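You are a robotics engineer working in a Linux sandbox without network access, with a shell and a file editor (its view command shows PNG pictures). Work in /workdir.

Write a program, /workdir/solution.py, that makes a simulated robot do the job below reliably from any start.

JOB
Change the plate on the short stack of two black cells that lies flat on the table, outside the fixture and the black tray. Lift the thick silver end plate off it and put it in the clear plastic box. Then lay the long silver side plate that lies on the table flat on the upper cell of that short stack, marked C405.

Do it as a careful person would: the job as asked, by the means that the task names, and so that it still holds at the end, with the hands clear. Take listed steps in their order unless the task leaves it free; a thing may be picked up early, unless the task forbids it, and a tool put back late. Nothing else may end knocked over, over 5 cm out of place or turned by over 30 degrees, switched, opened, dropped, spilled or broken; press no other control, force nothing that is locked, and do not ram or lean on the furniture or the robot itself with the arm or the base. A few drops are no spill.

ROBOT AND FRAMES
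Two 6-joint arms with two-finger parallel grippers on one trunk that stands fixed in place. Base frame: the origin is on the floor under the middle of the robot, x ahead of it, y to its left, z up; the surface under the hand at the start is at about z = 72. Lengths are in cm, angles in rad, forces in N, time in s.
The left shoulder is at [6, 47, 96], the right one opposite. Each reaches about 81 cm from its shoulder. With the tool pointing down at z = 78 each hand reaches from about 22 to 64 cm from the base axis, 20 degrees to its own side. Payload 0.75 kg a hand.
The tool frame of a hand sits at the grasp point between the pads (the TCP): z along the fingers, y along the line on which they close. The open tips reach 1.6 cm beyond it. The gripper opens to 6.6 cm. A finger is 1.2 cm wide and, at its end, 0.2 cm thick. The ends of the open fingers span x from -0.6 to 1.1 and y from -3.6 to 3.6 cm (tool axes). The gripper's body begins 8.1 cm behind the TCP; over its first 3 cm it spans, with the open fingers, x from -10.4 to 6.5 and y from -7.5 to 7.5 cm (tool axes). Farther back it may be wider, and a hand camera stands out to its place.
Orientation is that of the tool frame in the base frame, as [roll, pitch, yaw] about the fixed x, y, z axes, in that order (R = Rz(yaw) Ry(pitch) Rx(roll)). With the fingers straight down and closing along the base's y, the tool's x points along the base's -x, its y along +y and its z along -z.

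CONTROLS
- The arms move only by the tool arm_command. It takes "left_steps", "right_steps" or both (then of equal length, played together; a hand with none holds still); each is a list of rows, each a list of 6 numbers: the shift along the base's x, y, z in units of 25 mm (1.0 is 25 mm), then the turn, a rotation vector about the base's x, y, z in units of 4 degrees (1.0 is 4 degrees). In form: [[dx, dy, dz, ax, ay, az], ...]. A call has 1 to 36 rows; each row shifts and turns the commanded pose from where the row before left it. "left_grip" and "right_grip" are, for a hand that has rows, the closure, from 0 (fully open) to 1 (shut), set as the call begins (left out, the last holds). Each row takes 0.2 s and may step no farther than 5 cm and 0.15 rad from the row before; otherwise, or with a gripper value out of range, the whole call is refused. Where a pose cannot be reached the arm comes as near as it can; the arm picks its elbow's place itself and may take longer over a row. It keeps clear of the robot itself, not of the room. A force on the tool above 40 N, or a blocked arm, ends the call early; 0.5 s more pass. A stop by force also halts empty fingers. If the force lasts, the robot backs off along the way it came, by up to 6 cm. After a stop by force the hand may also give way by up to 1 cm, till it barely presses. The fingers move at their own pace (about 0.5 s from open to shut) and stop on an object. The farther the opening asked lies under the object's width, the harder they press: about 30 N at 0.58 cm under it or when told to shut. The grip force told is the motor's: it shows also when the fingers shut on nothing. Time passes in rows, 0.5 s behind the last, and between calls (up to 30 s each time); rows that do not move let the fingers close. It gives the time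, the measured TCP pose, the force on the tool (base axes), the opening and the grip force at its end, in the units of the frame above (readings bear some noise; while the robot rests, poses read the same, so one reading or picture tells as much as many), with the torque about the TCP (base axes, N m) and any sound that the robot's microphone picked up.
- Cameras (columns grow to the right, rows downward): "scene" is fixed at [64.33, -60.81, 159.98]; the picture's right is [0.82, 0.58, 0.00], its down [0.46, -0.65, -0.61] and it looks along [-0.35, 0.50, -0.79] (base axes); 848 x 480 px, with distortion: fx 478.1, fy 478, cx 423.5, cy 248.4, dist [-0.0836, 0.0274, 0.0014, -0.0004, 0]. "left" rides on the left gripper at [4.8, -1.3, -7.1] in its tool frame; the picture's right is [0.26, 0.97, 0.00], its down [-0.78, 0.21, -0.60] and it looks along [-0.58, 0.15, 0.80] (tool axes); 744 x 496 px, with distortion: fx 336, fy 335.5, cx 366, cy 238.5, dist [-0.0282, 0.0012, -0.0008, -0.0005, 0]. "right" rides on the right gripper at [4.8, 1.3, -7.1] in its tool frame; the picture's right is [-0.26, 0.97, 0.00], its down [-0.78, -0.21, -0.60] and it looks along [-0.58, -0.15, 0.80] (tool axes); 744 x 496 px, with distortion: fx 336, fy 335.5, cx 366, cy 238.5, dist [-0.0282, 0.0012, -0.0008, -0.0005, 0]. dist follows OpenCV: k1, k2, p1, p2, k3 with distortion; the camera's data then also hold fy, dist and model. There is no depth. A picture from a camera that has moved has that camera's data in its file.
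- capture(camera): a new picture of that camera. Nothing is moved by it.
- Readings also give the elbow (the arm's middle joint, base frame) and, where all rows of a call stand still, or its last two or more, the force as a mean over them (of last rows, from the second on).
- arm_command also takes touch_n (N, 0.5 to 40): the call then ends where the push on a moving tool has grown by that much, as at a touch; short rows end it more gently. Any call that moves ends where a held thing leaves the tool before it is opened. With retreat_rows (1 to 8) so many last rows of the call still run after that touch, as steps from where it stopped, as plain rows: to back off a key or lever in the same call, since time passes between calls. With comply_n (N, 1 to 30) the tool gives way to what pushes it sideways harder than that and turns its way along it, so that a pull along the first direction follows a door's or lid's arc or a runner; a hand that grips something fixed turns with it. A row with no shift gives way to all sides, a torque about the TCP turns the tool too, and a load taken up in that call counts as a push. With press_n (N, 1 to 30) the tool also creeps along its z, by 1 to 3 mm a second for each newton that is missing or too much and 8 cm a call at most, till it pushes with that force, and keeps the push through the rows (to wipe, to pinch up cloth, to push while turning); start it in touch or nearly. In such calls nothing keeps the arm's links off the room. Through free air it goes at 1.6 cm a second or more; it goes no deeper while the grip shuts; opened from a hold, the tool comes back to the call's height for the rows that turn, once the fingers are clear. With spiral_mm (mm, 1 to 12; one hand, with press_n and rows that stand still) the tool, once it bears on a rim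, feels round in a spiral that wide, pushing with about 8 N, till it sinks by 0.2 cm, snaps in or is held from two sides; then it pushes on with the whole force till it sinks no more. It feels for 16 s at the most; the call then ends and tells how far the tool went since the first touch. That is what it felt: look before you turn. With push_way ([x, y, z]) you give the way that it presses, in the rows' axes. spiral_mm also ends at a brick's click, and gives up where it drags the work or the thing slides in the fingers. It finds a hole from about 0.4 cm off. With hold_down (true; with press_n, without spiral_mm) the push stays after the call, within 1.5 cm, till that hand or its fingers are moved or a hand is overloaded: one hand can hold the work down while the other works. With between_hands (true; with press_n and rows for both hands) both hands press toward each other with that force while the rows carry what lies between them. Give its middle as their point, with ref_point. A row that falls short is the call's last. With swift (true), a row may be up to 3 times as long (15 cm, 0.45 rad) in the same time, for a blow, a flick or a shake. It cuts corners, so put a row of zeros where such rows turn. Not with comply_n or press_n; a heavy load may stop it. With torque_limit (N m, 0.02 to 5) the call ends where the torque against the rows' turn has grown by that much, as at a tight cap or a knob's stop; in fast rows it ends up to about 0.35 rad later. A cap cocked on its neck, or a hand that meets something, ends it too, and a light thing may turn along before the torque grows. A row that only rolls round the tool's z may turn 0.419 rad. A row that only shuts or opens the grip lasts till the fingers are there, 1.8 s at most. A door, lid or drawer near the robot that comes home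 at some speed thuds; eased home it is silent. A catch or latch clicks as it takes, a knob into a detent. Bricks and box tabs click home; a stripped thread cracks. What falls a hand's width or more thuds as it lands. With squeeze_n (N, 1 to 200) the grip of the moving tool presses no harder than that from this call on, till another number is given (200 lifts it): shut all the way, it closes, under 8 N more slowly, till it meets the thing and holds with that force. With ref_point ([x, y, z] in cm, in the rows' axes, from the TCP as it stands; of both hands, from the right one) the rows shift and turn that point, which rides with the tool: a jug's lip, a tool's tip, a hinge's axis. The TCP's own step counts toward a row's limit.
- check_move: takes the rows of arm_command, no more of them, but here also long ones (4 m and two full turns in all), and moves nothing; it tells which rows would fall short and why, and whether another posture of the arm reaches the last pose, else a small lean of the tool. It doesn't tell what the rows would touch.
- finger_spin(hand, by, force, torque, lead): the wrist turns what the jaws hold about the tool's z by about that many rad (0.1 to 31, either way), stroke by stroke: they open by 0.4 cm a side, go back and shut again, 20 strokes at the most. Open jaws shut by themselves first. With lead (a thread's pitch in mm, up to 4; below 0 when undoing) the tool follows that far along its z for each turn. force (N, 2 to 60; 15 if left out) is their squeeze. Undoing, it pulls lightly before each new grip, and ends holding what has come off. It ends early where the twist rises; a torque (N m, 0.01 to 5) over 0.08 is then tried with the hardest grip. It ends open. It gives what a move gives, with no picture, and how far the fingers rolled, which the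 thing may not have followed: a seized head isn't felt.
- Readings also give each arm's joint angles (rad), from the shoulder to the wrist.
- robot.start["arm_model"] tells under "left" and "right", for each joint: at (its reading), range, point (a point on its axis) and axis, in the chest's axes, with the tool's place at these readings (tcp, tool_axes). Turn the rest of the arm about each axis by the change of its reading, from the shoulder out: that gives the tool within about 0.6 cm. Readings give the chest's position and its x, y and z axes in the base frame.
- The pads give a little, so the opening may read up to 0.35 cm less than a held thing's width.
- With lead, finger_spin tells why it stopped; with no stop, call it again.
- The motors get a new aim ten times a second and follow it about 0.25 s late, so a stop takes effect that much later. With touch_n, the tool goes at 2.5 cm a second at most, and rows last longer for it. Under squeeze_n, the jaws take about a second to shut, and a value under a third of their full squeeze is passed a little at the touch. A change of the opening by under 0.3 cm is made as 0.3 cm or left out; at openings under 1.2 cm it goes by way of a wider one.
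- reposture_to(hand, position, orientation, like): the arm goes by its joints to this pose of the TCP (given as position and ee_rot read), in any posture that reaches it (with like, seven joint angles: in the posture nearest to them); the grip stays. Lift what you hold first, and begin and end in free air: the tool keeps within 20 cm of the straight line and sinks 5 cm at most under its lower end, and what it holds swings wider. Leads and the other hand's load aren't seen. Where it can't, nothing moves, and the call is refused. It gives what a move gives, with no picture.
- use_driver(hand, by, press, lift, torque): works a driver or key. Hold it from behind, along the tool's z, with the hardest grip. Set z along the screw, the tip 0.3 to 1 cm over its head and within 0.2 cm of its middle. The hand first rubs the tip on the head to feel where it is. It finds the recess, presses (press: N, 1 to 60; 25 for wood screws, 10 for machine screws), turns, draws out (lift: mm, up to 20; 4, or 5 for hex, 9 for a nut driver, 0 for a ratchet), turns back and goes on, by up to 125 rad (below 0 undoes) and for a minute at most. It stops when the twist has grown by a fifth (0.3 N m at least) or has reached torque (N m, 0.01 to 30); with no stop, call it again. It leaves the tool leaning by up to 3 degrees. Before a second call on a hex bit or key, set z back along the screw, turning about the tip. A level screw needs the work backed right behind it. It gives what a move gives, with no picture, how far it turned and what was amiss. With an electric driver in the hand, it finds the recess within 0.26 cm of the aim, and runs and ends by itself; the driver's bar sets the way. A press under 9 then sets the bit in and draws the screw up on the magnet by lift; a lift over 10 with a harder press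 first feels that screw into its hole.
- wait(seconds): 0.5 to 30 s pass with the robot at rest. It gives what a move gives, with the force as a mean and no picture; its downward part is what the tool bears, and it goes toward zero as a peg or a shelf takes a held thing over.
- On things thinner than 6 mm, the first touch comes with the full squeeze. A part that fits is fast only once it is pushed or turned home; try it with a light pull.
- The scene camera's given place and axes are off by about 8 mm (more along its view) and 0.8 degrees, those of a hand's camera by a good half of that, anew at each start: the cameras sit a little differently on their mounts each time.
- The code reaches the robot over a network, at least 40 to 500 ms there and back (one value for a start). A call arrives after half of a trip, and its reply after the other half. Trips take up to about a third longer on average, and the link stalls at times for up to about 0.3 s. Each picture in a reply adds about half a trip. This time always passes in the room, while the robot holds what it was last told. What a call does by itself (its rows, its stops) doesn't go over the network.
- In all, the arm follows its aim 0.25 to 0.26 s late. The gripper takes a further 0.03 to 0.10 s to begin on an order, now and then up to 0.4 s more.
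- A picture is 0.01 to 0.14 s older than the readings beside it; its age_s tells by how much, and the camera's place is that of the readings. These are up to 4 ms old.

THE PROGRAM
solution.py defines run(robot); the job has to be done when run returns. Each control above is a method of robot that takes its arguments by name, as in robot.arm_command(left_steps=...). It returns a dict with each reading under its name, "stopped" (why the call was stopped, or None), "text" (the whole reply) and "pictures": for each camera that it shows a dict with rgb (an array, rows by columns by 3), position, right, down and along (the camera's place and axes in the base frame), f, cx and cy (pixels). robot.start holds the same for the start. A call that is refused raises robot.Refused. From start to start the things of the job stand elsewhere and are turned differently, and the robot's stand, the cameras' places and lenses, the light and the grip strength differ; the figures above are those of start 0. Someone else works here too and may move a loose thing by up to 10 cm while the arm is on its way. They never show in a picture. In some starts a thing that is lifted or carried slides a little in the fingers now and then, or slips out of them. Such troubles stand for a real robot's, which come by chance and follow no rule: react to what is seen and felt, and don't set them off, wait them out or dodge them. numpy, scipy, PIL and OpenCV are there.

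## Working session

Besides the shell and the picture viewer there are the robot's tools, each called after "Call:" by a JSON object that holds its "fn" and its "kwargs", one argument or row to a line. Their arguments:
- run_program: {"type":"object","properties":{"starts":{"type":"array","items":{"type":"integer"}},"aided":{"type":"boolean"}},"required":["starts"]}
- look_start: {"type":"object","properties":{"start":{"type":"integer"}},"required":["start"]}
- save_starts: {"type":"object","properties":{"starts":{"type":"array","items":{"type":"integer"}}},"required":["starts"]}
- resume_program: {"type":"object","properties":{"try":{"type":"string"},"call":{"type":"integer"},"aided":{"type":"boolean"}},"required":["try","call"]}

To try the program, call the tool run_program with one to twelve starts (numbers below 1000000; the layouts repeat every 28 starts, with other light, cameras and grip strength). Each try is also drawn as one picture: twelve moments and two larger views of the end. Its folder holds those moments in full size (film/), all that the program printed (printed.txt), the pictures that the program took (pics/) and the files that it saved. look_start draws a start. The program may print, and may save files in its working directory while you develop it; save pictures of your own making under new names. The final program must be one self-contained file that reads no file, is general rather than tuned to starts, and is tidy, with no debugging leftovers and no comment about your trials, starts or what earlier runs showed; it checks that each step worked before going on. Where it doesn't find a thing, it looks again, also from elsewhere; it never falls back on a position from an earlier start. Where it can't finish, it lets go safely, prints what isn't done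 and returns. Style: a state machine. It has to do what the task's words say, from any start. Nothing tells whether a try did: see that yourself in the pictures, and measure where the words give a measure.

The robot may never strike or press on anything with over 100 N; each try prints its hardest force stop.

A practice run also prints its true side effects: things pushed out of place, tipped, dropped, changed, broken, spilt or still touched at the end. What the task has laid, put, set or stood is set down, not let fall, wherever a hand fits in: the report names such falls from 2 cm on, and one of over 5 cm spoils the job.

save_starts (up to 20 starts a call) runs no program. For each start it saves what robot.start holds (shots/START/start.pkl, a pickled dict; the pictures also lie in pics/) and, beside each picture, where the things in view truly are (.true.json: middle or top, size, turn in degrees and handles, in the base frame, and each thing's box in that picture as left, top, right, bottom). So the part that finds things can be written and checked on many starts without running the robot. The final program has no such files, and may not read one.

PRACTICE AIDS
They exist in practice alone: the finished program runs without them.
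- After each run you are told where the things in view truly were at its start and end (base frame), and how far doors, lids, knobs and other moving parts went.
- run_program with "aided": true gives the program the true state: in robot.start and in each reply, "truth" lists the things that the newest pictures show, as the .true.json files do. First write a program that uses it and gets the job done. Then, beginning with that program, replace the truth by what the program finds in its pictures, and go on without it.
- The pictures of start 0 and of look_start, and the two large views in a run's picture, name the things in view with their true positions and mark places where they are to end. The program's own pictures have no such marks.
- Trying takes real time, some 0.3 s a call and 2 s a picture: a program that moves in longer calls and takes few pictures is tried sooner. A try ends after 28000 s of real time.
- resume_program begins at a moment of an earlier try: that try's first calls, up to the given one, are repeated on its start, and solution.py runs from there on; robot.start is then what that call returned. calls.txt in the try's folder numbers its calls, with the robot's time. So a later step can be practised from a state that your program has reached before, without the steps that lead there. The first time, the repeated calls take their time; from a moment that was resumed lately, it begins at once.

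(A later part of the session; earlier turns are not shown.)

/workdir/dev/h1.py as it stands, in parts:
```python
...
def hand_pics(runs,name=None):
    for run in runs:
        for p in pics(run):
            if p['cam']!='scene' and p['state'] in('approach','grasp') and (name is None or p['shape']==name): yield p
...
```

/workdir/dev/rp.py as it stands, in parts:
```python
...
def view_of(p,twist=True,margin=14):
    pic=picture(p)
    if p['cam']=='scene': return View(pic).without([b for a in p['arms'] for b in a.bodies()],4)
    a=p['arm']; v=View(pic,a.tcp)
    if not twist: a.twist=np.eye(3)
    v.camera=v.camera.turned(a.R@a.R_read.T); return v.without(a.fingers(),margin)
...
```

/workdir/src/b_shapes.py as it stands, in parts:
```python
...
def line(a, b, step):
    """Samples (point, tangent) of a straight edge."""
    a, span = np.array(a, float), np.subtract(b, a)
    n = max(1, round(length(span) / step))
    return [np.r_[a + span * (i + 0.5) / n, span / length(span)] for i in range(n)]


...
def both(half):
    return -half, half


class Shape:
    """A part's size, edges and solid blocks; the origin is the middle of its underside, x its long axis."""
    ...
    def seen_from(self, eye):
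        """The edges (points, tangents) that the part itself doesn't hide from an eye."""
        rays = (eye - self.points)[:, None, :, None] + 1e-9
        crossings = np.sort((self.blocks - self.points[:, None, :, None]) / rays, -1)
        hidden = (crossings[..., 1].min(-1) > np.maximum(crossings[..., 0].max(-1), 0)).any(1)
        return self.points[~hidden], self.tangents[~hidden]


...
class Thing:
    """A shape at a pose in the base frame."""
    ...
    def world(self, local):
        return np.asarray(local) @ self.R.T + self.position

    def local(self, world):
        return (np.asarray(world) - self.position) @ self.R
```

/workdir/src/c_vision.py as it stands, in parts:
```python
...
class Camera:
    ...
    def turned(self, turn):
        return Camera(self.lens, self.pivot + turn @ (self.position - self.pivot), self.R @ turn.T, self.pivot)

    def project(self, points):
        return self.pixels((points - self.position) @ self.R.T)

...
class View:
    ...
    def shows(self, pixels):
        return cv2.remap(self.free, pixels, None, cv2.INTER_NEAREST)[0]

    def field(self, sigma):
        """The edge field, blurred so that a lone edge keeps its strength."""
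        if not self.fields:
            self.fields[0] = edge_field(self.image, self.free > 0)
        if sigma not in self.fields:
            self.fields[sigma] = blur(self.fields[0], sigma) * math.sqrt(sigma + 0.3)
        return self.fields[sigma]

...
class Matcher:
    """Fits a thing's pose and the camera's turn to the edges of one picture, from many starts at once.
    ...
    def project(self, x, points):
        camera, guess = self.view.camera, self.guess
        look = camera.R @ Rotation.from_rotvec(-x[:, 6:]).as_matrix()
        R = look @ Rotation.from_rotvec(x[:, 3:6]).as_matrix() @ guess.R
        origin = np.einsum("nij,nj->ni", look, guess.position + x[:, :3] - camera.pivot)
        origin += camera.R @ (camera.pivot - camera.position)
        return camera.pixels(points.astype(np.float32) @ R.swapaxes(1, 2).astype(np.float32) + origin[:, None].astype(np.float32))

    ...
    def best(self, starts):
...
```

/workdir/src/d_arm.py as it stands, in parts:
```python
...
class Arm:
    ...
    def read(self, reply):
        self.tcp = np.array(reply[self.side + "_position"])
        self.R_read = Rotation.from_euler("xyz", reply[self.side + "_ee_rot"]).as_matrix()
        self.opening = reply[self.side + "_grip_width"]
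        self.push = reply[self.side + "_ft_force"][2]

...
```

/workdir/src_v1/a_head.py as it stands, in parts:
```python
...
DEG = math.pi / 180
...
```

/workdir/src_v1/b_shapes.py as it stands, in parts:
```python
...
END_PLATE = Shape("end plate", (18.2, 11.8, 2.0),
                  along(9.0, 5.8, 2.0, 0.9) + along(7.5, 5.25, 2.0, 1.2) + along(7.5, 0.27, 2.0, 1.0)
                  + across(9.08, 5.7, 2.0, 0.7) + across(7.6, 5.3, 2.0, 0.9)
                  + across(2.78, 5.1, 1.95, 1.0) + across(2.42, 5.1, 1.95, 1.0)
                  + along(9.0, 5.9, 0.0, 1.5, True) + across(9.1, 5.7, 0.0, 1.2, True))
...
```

View /workdir/view/h0.png

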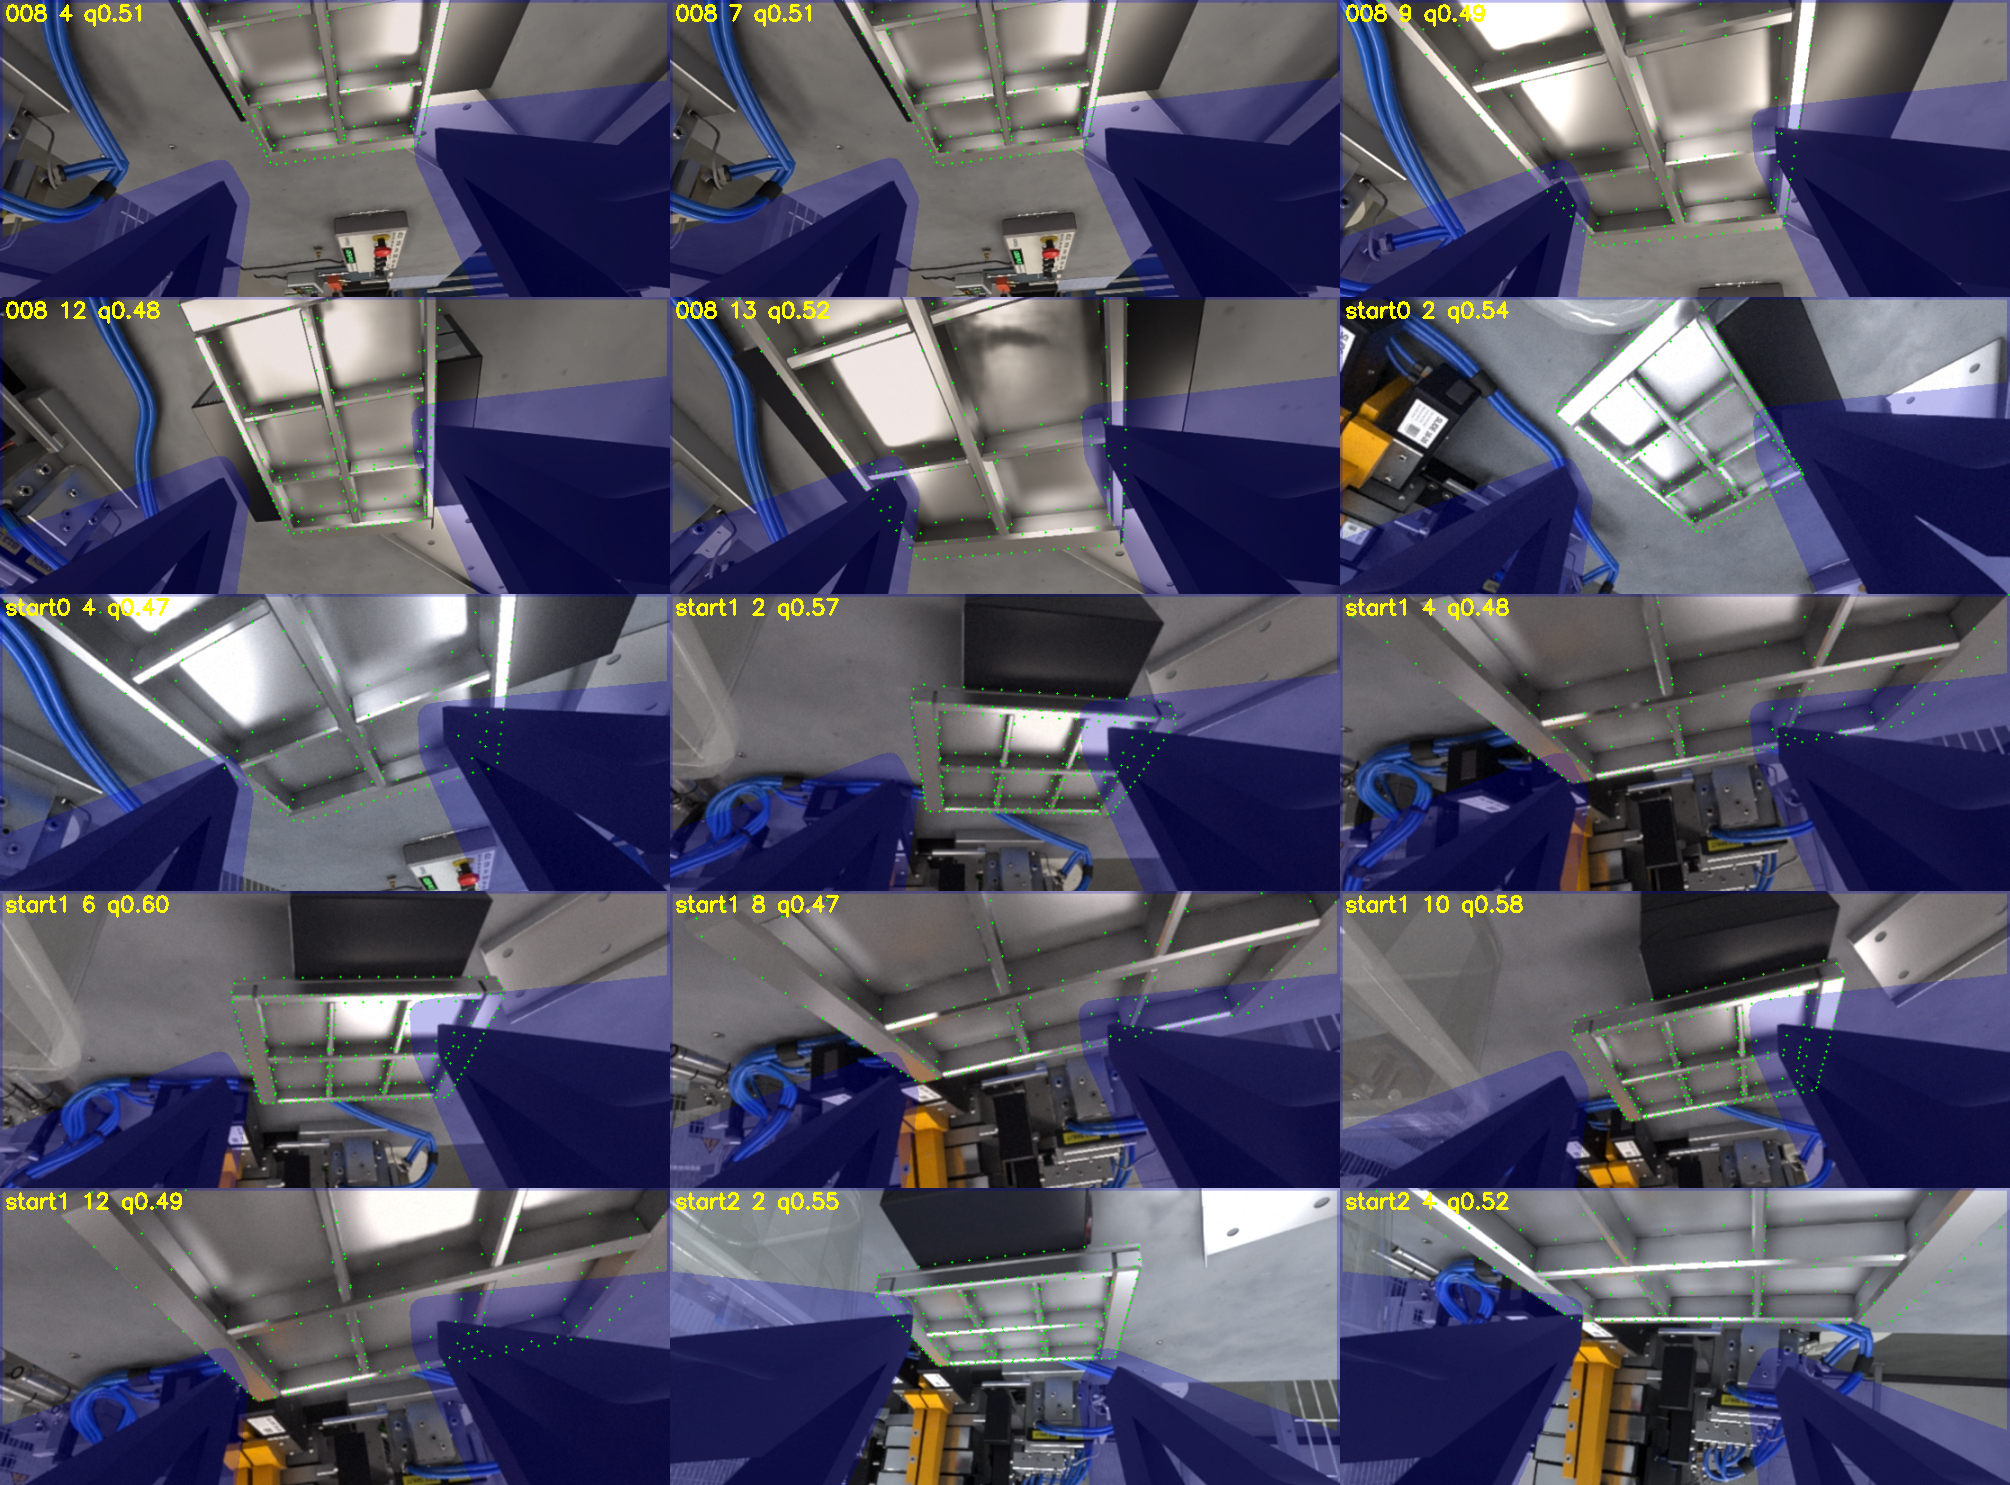

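```bash
cd /workdir && cat > dev/h2.py <<'E'
exec(open('/workdir/dev/h1.py').read().split("if __name__")[0])
def make(P):
    width,inner,rib,c0,c1,bar,end,floor,zc,zr,zw,zb=[P[k] for k in 'width inner rib c0 c1 bar end floor zc zr zw zb'.split()]
    G={}
    def L(k,pairs): G[k]=[e for a,b in pairs for e in line(a,b,0.4)]
    US=[(-bar,-c1),(-c0,c0),(c1,bar)]; VS=[(-inner,-rib),(rib,inner)]
    L('wall_out_top',[([-end,y,zw],[end,y,zw]) for y in both(width)]); L('wall_out_bot',[([-end,y,0],[end,y,0]) for y in both(width)])
    L('end_top',[([x,-width,zb],[x,width,zb]) for x in both(end)]); L('end_bot',[([x,-width,0],[x,width,0]) for x in both(end)])
    for k,y,z in(('wall_in_top',inner,zw),('wall_in_floor',inner,floor),('rib_top',rib,zr),('rib_floor',rib,floor)): L(k,[([a,s,z],[b,s,z]) for s in both(y) for a,b in US])
    for k,x,z in(('bar_top',bar,zb),('bar_floor',bar,floor),('c0_top',c0,zc),('c1_top',c1,zc),('c0_floor',c0,floor),('c1_floor',c1,floor)): L(k,[([s,a,z],[s,b,z]) for s in both(x) for a,b in VS])
    blocks=[(both(end),both(width),(0,floor))]+[(both(end),ys,(0,z)) for ys,z in(((-width,-inner),zw),(both(rib),zr),((inner,width),zw))]+[(xs,both(width),(0,z)) for xs,z in(((-end,-bar),zb),((-c1,-c0),zc),((c0,c1),zc),((bar,end),zb))]
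    return G,blocks
P=dict(width=5.85,inner=5.25,rib=0.29,c0=2.4,c1=2.8,bar=7.6,end=9.1,floor=0.5,zc=2,zr=2,zw=2,zb=2)
data=[]
for p in hand_pics(['008']+[f'011_start{k}' for k in range(6)],'end plate'):
    tr=p['T'][END_PLATE]; v=view_of(p,False); m=Matcher(v,tr,np.array([1.2,1.2,0.6,0,0,4*DEG,3.5*DEG,3.5*DEG,0])).best(2000)
    if m.quality>0.45: data.append([v,m.thing,m.turn])
def score(P,groups=False):
    G,b=make(P); out={}
    sh=Shape('e',(18.2,11.8,2),sum(G.values(),[]),b); ids=np.concatenate([[i]*len(g) for i,g in enumerate(G.values())]); tot=np.zeros(len(G)); cnt=np.zeros(len(G))
    sh.tangents=np.c_[sh.tangents,ids]
    for v,th,turn in data:
        cam=v.camera.turned(turn); pts,tg=sh.seen_from(th.local(cam.position)); u=cam.project(th.world(pts)); w=cam.project(th.world(pts+0.1*tg[:,:3]))-u; an=2*np.arctan2(w[:,1],w[:,0])
        u=u[None].astype(np.float32); f=cv2.remap(v.field(0.7),u,None,cv2.INTER_LINEAR)[0]; r=-f[:,0]*np.cos(an)-f[:,1]*np.sin(an)
        np.add.at(tot,tg[:,3].astype(int),r); np.add.at(cnt,tg[:,3].astype(int),v.shows(u))
    return dict(zip(G,zip((tot/cnt).round(2),cnt))) if groups else tot.sum()/cnt.sum()
for it in range(4):
    for k in P:
        if k=='end' : continue
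        ds=np.array([-.3,-.2,-.1,-.04,0,.04,.1,.2,.3])*(1 if it<2 else 0.4); P[k]=round(P[k]+ds[np.argmax([score({**P,k:P[k]+d}) for d in ds])],3)
    G,b=make(P); sh=Shape('e',(18.2,11.8,2),sum(G.values(),[]),b)
    for d in data:
        d[0].camera=d[0].camera.turned(d[2]); d[0].scales=[(1.2,1),(0.7,1),(0.7,1)]; m=Matcher(d[0],Thing(sh,d[1].position,d[1].R),np.array([.2,.2,.2,0,0,.01,.01,.01,0])).best(30); d[1:]=m.thing,m.turn
    print({k:float(v) for k,v in P.items()},score(P),flush=True)
print({k:(float(a),int(b)) for k,(a,b) in score(P,True).items()})
E
python3 dev/h2.py
```

```text
{'width': 5.85, 'inner': 5.25, 'rib': 0.29, 'c0': 2.4, 'c1': 2.8, 'bar': 7.56, 'end': 9.1, 'floor': 0.5, 'zc': 2.0, 'zr': 2.0, 'zw': 2.0, 'zb': 2.0} 0.5113065810247741
{'width': 5.85, 'inner': 5.25, 'rib': 0.29, 'c0': 2.4, 'c1': 2.8, 'bar': 7.52, 'end': 9.1, 'floor': 0.54, 'zc': 2.0, 'zr': 2.0, 'zw': 2.0, 'zb': 2.04} 0.5153280036759806
{'width': 5.85, 'inner': 5.266, 'rib': 0.306, 'c0': 2.416, 'c1': 2.8, 'bar': 7.504, 'end': 9.1, 'floor': 0.54, 'zc': 2.0, 'zr': 2.016, 'zw': 1.984, 'zb': 2.04} 0.5213621385630508
{'width': 5.85, 'inner': 5.282, 'rib': 0.306, 'c0': 2.416, 'c1': 2.8, 'bar': 7.504, 'end': 9.1, 'floor': 0.524, 'zc': 2.0, 'zr': 2.016, 'zw': 1.968, 'zb': 2.04} 0.5232259825289051
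{'wall_out_top': (0.7, 1763), 'wall_out_bot': (0.41, 498), 'end_top': (0.49, 1181), 'end_bot': (0.18, 140), 'wall_in_top': (0.59, 1656), 'wall_in_floor': (0.49, 1131), 'rib_top': (0.58, 2292), 'rib_floor': (0.48, 985), 'bar_top': (0.55, 1114), 'bar_floor': (0.4, 811), 'c0_top': (0.5, 1488), 'c1_top': (0.47, 1460), 'c0_floor': (0.35, 709), 'c1_floor': (0.42, 433)}
```

```bash
cd /workdir; ls; ls src dev runs; wc -l src/*.py; cat build.sh; cat src/a_head.py src/b_shapes.py
```

```text
build.sh
crop.py
dev
mont.py
pics
runs
shots
solution.py
src
src_v1
start0
tab.py
view
dev:
a1.py
a2.py
an1.py
diag.py
ex1.py
ex2.py
ex3.py
ex4.py
ex5.py
ex6.py
h1.py
h2.py
hx.py
j1.py
j2.py
kin.py
lib.py
p1.py
rp.py
t1.py
t2.py
t3.py
t4.py
t5.py
tools.py
vis.py

runs:
003_start4
004_start0
005_start11
006_start13
006_start4
007_start11
008_start11
009_start11
010_start11
011_start0
011_start1
011_start2
011_start3
011_start4
011_start5
012_start4

src:
a_head.py
b_shapes.py
c_vision.py
d_arm.py
e_plan.py
f_job.py
   66 src/a_head.py
  103 src/b_shapes.py
  215 src/c_vision.py
  204 src/d_arm.py
  183 src/e_plan.py
  334 src/f_job.py
 1105 total
#!/bin/sh
cd /workdir
if [ "$1" = final ]; then cat src/*.py > solution.py; else cat src/*.py dev/diag.py > solution.py; fi
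python3 -c "import solution" && wc -l solution.py
"""Change the plate on the short stack of cells.

The end plate is pinched by a rib and set down in the clear box; the side plate is then pinched by a
flange and laid on the upper cell. Parts are found by fitting their edges to the pictures, and each
move is planned against what was seen. Lengths are in cm, angles in rad, all in the base frame.

A hand's pose is [x, y, z, heading, lean, roll]: the place of the fingertips, the way they point seen
from above, how far they lean that way from straight down, and their sideways tilt.
"""
import copy
import itertools
import math
from collections import namedtuple

import cv2
import numpy as np
from scipy.spatial.transform import Rotation

DEG = math.pi / 180
TABLE = 72.0


class Setback(Exception):
    """A step didn't work; the job goes on from a fresh look."""


# ---------------------------------------------------------------- geometry

def rot(vector):
    return cv2.Rodrigues(np.array(vector, float))[0]


def rz(angle):
    return rot([0, 0, angle])


def wrap(angle, period=2 * math.pi):
    return (angle + period / 2) % period - period / 2


def unit(angle):
    """Level unit vectors at these angles from the base's x."""
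    return np.stack([np.cos(angle), np.sin(angle), np.zeros_like(angle)], -1)


def turned(points, angle):
    """Points turned about the vertical."""
    x, y, z, c, s = np.broadcast_arrays(points[..., 0], points[..., 1], points[..., 2], np.cos(angle), np.sin(angle))
    return np.stack([c * x - s * y, s * x + c * y, z], -1)


def dot(a, b):
    return np.einsum("...i,...i", a, b)


def length(vectors):
    return np.sqrt(dot(vectors, vectors))


def grid(*axes):
    return np.array(list(itertools.product(*axes)), float)


def raised(pose, height):
    return pose + np.array([0, 0, height, 0, 0, 0])

# ---------------------------------------------------------------- shapes

def line(a, b, step):
    """Samples (point, tangent) of a straight edge."""
    a, span = np.array(a, float), np.subtract(b, a)
    n = max(1, round(length(span) / step))
    return [np.r_[a + span * (i + 0.5) / n, span / length(span)] for i in range(n)]


def arc(centre, radius, first, last, n):
    angles = first + (last - first) * (np.arange(n) + 0.5) / n
    return list(np.c_[centre + radius * unit(angles), unit(angles + math.pi / 2)])


def rectangle(xs, ys, z, step):
    return ([e for y in ys for e in line([xs[0], y, z], [xs[1], y, z], step)]
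            + [e for x in xs for e in line([x, ys[0], z], [x, ys[1], z], step)])


def cuboid(xs, ys, zs, step):
    """The twelve edges of a block or a pocket; the upper ones count most."""
    return (rectangle(xs, ys, zs[1], step) + rectangle(xs, ys, zs[0], 1.6 * step)
            + [e for x, y in grid(xs, ys) for e in line([x, y, zs[0]], [x, y, zs[1]], 1.6 * step)])


def rounded(x, y, z, radius, step):
    edges = [e for s in (1, -1) for e in line([radius - x, s * y, z], [x - radius, s * y, z], step)
             + line([s * x, radius - y, z], [s * x, y - radius, z], step)]
    for k, (sx, sy) in enumerate([(1, 1), (-1, 1), (-1, -1), (1, -1)]):
        edges += arc([sx * (x - radius), sy * (y - radius), z], radius, k * math.pi / 2, (k + 1) * math.pi / 2, 5)
    return edges


def both(half):
    return -half, half


class Shape:
    """A part's size, edges and solid blocks; the origin is the middle of its underside, x its long axis."""

    def __init__(self, name, size, edges, blocks):
        self.name, self.size = name, np.array(size)
        self.points, self.tangents = np.split(np.array(edges), 2, axis=1)
        self.blocks = np.reshape(blocks, (-1, 3, 2)) + [0.02, -0.02]
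        self.corners = grid(both(0.5), both(0.5), (0, 1)) * size

    def seen_from(self, eye):
        """The edges (points, tangents) that the part itself doesn't hide from an eye."""
        rays = (eye - self.points)[:, None, :, None] + 1e-9
        crossings = np.sort((self.blocks - self.points[:, None, :, None]) / rays, -1)
        hidden = (crossings[..., 1].min(-1) > np.maximum(crossings[..., 0].max(-1), 0)).any(1)
        return self.points[~hidden], self.tangents[~hidden]


def end_plate(width=5.85, inner=5.25, rib=0.29, cross=(2.4, 2.8), bar=7.6, end=9.1, floor=0.5):
    """A thick plate with six pockets between a rim, a middle rib and two cross ribs."""
    edges = cuboid(both(end), both(width), (0, 2), 0.8)
    for xs, ys in itertools.product([(-bar, -cross[1]), both(cross[0]), (cross[1], bar)], [(-inner, -rib), (rib, inner)]):
        edges += cuboid(xs, ys, (floor, 2), 1.2)
    blocks = [(both(end), both(width), (0, floor))]
    blocks += [(both(end), ys, (0, 2)) for ys in ((-width, -inner), both(rib), (inner, width))]
    blocks += [(xs, both(width), (0, 2)) for xs in ((-end, -bar), (-cross[1], -cross[0]), cross, (bar, end))]
    return Shape("end plate", (18.2, 11.8, 2.0), edges, blocks)


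def side_plate(end=14.5, inner=5.24, width=5.4, sheet=0.15, top=1.6, far=12.6, near=4.55, row=3.0, hole=0.47):
    """A sheet with eight holes and two upturned flanges."""
    edges = [e for y, z in grid(both(1), (sheet, top)) for e in line([-end, y * inner, z], [end, y * inner, z], 1.3)]
    edges += [e for y, z in grid(both(1), (0, top)) for e in line([-end, y * width, z], [end, y * width, z], 1.3)]
    edges += [e for x in both(end) for e in line([x, -inner, sheet], [x, inner, sheet], 0.5)]
    edges += [e for x, y in grid(both(end), both(inner)) for e in line([x, y, 0], [x, y, top], 0.6)]
    edges += [e for x, y in grid(both(far) + both(near), both(row)) for e in arc([x, y, sheet], hole, 0, 2 * math.pi, 10)]
    blocks = [(both(end), both(width), (0, sheet))] + [(both(end), ys, (0, top)) for ys in ((-width, -inner), (inner, width))]
    return Shape("side plate", (29.0, 10.8, 1.6), edges, blocks)


END_PLATE, SIDE_PLATE = end_plate(), side_plate()
STACK = Shape("stack", (18.2, 11.8, 9.0), cuboid(both(9.1), both(5.9), (0, 9), 0.55), [both(9.1), both(5.9), (0, 9)])
BOX = Shape("box", (32.1, 24.1, 16.2), rounded(15.95, 11.95, 15.8, 5.0, 1.0) + rounded(14.8, 10.8, 16.0, 3.9, 1.0)
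            + rounded(13.1, 9.1, 0.2, 3.3, 1.2), [])


class Thing:
    """A shape at a pose in the base frame."""

    def __init__(self, shape, position, R):
        self.shape, self.position, self.R = shape, np.array(position, float), R

    @property
    def yaw(self):
        return math.atan2(self.R[1, 0], self.R[0, 0])

    @property
    def tilt(self):
        return math.acos(min(1.0, self.R[2, 2]))

    def world(self, local):
        return np.asarray(local) @ self.R.T + self.position

    def local(self, world):
        return (np.asarray(world) - self.position) @ self.R
```

```bash
cd /workdir; cat src/c_vision.py
```

```text
# ---------------------------------------------------------------- vision

class Camera:
    """A camera's lens and pose; `pivot` is the point about which its pose may be turned wrongly."""

    def __init__(self, lens, position, R, pivot):
        self.lens, self.position, self.R, self.pivot = lens, position, R, pivot

    def turned(self, turn):
        return Camera(self.lens, self.pivot + turn @ (self.position - self.pivot), self.R @ turn.T, self.pivot)

    def project(self, points):
        return self.pixels((points - self.position) @ self.R.T)

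    def pixels(self, q):
        """Where points given in the camera's own axes lie in its picture."""
        fx, fy, cx, cy, k1, k2, p1, p2, k3 = self.lens
        depth = np.maximum(q[..., 2], 0.3)
        x, y = np.clip(q[..., 0] / depth, -1.5, 1.5), np.clip(q[..., 1] / depth, -1.2, 1.2)
        r2 = x * x + y * y
        gain = 1 + r2 * (k1 + r2 * (k2 + r2 * k3)) + 2 * (p1 * y + p2 * x)
        return np.stack([fx * (x * gain + p2 * r2) + cx, fy * (y * gain + p1 * r2) + cy], -1)


def blur(image, sigma):
    return cv2.GaussianBlur(image, (0, 0), sigma)


def edge_field(image, free):
    """Edge direction (as a doubled angle) times a contrast-free strength, per pixel."""
    smooth = blur(image, 0.8)
    gx, gy = cv2.Sobel(smooth, cv2.CV_32F, 1, 0), cv2.Sobel(smooth, cv2.CV_32F, 0, 1)
    xx, yy, xy = (gx * gx).sum(2), (gy * gy).sum(2), (gx * gy).sum(2)
    energy = xx + yy
    noise = np.percentile(energy[free], 30) if free.any() else 0.0
    field = np.dstack([xx - yy, 2 * xy]) / (0.5 * energy + blur(energy, 2.0) + 6 * noise + 4)[..., None]
    return (field * free[..., None]).astype(np.float32)


class View:
    """One picture, with the parts of it that are hidden."""

    def __init__(self, picture, pivot=None):
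        position = np.array(picture["position"], float)
        lens = [float(a) for a in (picture["f"], picture.get("fy", picture["f"]), picture["cx"], picture["cy"],
                                   *picture.get("dist", [0] * 5))]
        R = Rotation.from_matrix([picture["right"], picture["down"], picture["along"]]).as_matrix()
        self.camera = Camera(lens, position, R, position if pivot is None else pivot)
        self.rgb = picture["rgb"]
        self.image = self.rgb.astype(np.float32) @ np.array(
            [[0.33, 0.25], [0.34, 0.0], [0.33, -0.25]], np.float32)
        self.free = np.zeros(self.rgb.shape[:2], np.uint8)
        self.free[3:-3, 3:-3] = 1
        self.fields = {}
        self.scales = [(6, 3), (3.5, 2), (2, 1), (1.2, 1), (0.7, 1)]

    def shows(self, pixels):
        return cv2.remap(self.free, pixels, None, cv2.INTER_NEAREST)[0]

    def field(self, sigma):
        """The edge field, blurred so that a lone edge keeps its strength."""
        if not self.fields:
            self.fields[0] = edge_field(self.image, self.free > 0)
        if sigma not in self.fields:
            self.fields[sigma] = blur(self.fields[0], sigma) * math.sqrt(sigma + 0.3)
        return self.fields[sigma]

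    def without(self, bodies, margin=3):
        """A copy in which whatever lies behind the given convex bodies is hidden."""
        view = copy.copy(self)
        view.free, view.fields = self.free.copy(), {}
        for body in bodies:
            hull = cv2.convexHull(np.clip(self.camera.project(body), -9000, 9000).astype(np.int32))
            cv2.fillConvexPoly(view.free, hull, 0)
            cv2.polylines(view.free, [hull], True, 0, 2 * margin)
        return view

    def flat_field(self, camera, xs, ys, z):
        """The edge field of the picture laid out on a level plane."""
        grid = np.stack(np.broadcast_arrays(xs[None, :], ys[:, None], z), -1)
        pixels = camera.project(grid).astype(np.float32)
        free = cv2.remap(self.free, pixels, None, cv2.INTER_NEAREST) > 0
        return edge_field(cv2.remap(self.image, pixels, None, cv2.INTER_LINEAR), free)


def seen_edges(thing, camera):
    return thing.shape.seen_from(thing.local(camera.position))


def sweep(view, camera, shape, area, z, yaws, count):
    """The best few level poses of a shape with its middle in an area (x0, x1, y0, y1), with their scores."""
    cell = 0.5
    pad = math.ceil(np.linalg.norm(shape.size[:2]) / 2 / cell) + 1
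    nx, ny = round((area[1] - area[0]) / cell) + 1, round((area[3] - area[2]) / cell) + 1
    xs = area[0] + (np.arange(2 * (nx + 2 * pad)) / 2 - pad) * cell
    ys = area[2] + (np.arange(2 * (ny + 2 * pad)) / 2 - pad) * cell
    layers = {}
    best, best_yaw = np.full((ny, nx), -1.0), np.zeros((ny, nx))
    for yaw in yaws:
        middle = Thing(shape, [(area[0] + area[1]) / 2, (area[2] + area[3]) / 2, z], rz(yaw))
        points, tangents = seen_edges(middle, camera)
        offsets = np.round((points @ middle.R.T)[:, :2] / cell).astype(int) + pad
        angles = np.round(2 * (np.arctan2(tangents[:, 1], tangents[:, 0]) + yaw) % (2 * math.pi), 2)
        total, maps = np.zeros((ny, nx), np.float32), {}
        for (i, j), height, angle in zip(offsets, np.round(points[:, 2] / 0.8) * 0.8, angles):
            if height not in layers:
                layers[height] = blur(view.flat_field(camera, xs, ys, z + height), 1.3)[::2, ::2]
            if (height, angle) not in maps:
                field = layers[height]
                maps[height, angle] = -math.cos(angle) * field[..., 0] - math.sin(angle) * field[..., 1]
            total += maps[height, angle][j:j + ny, i:i + nx]
        total /= len(points)
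        best_yaw[total > best] = yaw
        best = np.maximum(best, total)
    found = []
    for _ in range(count):
        j, i = np.unravel_index(best.argmax(), best.shape)
        found.append((best[j, i], Thing(shape, [area[0] + i * cell, area[2] + j * cell, z], rz(best_yaw[j, i]))))
        best[max(0, j - 3):j + 4, max(0, i - 3):i + 4] = -1
    return found


Match = namedtuple("Match", "thing turn quality")


class Matcher:
    """Fits a thing's pose and the camera's turn to the edges of one picture, from many starts at once.

    The nine unknowns are the thing's shift and turn from a guess and the camera's turn, all in base axes.
    """

    def __init__(self, view, guess, spread):
        self.view, self.guess, self.spread = view, guess, np.maximum(spread, 1e-4)

    def project(self, x, points):
        camera, guess = self.view.camera, self.guess
        look = camera.R @ Rotation.from_rotvec(-x[:, 6:]).as_matrix()
        R = look @ Rotation.from_rotvec(x[:, 3:6]).as_matrix() @ guess.R
        origin = np.einsum("nij,nj->ni", look, guess.position + x[:, :3] - camera.pivot)
        origin += camera.R @ (camera.pivot - camera.position)
        return camera.pixels(points.astype(np.float32) @ R.swapaxes(1, 2).astype(np.float32) + origin[:, None].astype(np.float32))

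    def solution(self, x):
        return Thing(self.guess.shape, self.guess.position + x[:3], rot(x[3:6]) @ self.guess.R), rot(x[6:])

    def climb(self, x, sigma, stride):
        """Move each row of x uphill on the edge field blurred by sigma; gives the rows and their scores, best first."""
        thing, turn = self.solution(x[0])
        points, tangents = (a[::stride] for a in seen_edges(thing, self.view.camera.turned(turn)))
        way = self.project(x, points + 0.1 * tangents) - self.project(x, points)
        normal = way[..., ::-1] * np.float32([1, -1]) / (length(way)[..., None] + 1e-9)
        doubled = np.stack([normal[..., 0] ** 2 - normal[..., 1] ** 2, 2 * normal[..., 0] * normal[..., 1]], -1)
        nudged = self.project(x[0] + np.r_[np.zeros((1, 9)), np.eye(9) * 2e-3], points)
        slopes = dot(nudged[1:] - nudged[0], normal[0]) / 2e-3 * self.view.shows(nudged[:1])
        field, width = self.view.field(sigma), math.hypot(sigma, 0.9)
        count = max(self.view.shows(nudged[:1]).sum(), 0.4 * len(points))

        def response(pixels):
            return dot(cv2.remap(field, pixels, None, cv2.INTER_LINEAR), doubled)

        pull = DOUBT / self.spread ** 2
        stiffness = np.linalg.inv(0.3 * slopes @ slopes.T / count / width ** 2 + np.diag(pull + 0.05 / self.spread ** 2))
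        for _ in range(5):
            pixels = self.project(x, points)
            uphill = (response(pixels + width * normal) - response(pixels - width * normal)) / width
            x = x + (uphill @ slopes.T / count - pull * x) @ stiffness
        scores = response(self.project(x, points)).sum(1) / count
        order = np.argsort(0.5 * x ** 2 @ pull - scores)
        return x[order], scores[order]

    def best(self, starts):
        x = np.random.default_rng(0).normal(size=(starts, 9)) * self.spread
        x[0] = 0
        for sigma, stride in self.view.scales:
            x, scores = self.climb(x, sigma, stride)
            x = x[:max(len(x) // 6, 10)]
        return Match(*self.solution(x[0]), scores[0])


DOUBT = 0.004


def fit(view, guesses, slack):
    """The best match that can be reached from guesses (thing, camera's tilt); the camera may be tilted by slack."""
    spread = np.array([1, 1, 0.3, 0, 0, 0.05, slack, slack, 0])
    return max((Matcher(view, guess, spread).best(60) for guess, tilt in guesses), key=lambda match: match.quality)


def search(view, shape, area, levels, yaws, slack):
    """The best match of a shape that lies level in an area, at one of the given heights."""
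    tilts = grid((-1, 0, 1), (-1, 0, 1), [0]) * slack if slack else np.zeros((1, 3))
    found = [(score, thing, tilt) for tilt in tilts for z in levels
             for score, thing in sweep(view, view.camera.turned(rot(tilt)), shape, area, z, yaws, 1 if slack else 4)]
    return fit(view, [guess[1:] for guess in sorted(found, key=lambda guess: -guess[0])[:4]], slack)


def around(thing, distance):
    x, y, _ = thing.position
    return x - distance, x + distance, y - distance, y + distance


def red_button(view, area, z):
    """Where a round red button lies in an area, if one is seen there."""
    cell = 0.25
    xs, ys = np.arange(area[0], area[1], cell), np.arange(area[2], area[3], cell)
    pixels = view.camera.project(np.stack(np.broadcast_arrays(xs[None, :], ys[:, None], z), -1)).astype(np.float32)
    r, g, b = cv2.remap(view.rgb, pixels, None, cv2.INTER_LINEAR).astype(float).transpose(2, 0, 1)
    red = (r > 1.5 * np.maximum(g, b) + 10) & (abs(g - b) < 0.25 * r)
    _, _, stats, centres = cv2.connectedComponentsWithStats(red.astype(np.uint8))
    for (_, _, width, height, count), (i, j) in sorted(zip(stats[1:], centres[1:]), key=lambda blob: -blob[0][4]):
        if 4 < count * cell ** 2 < 30 and max(width, height) * cell < 8:
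            return np.array([area[0] + i * cell, area[2] + j * cell, z])
    return None
```

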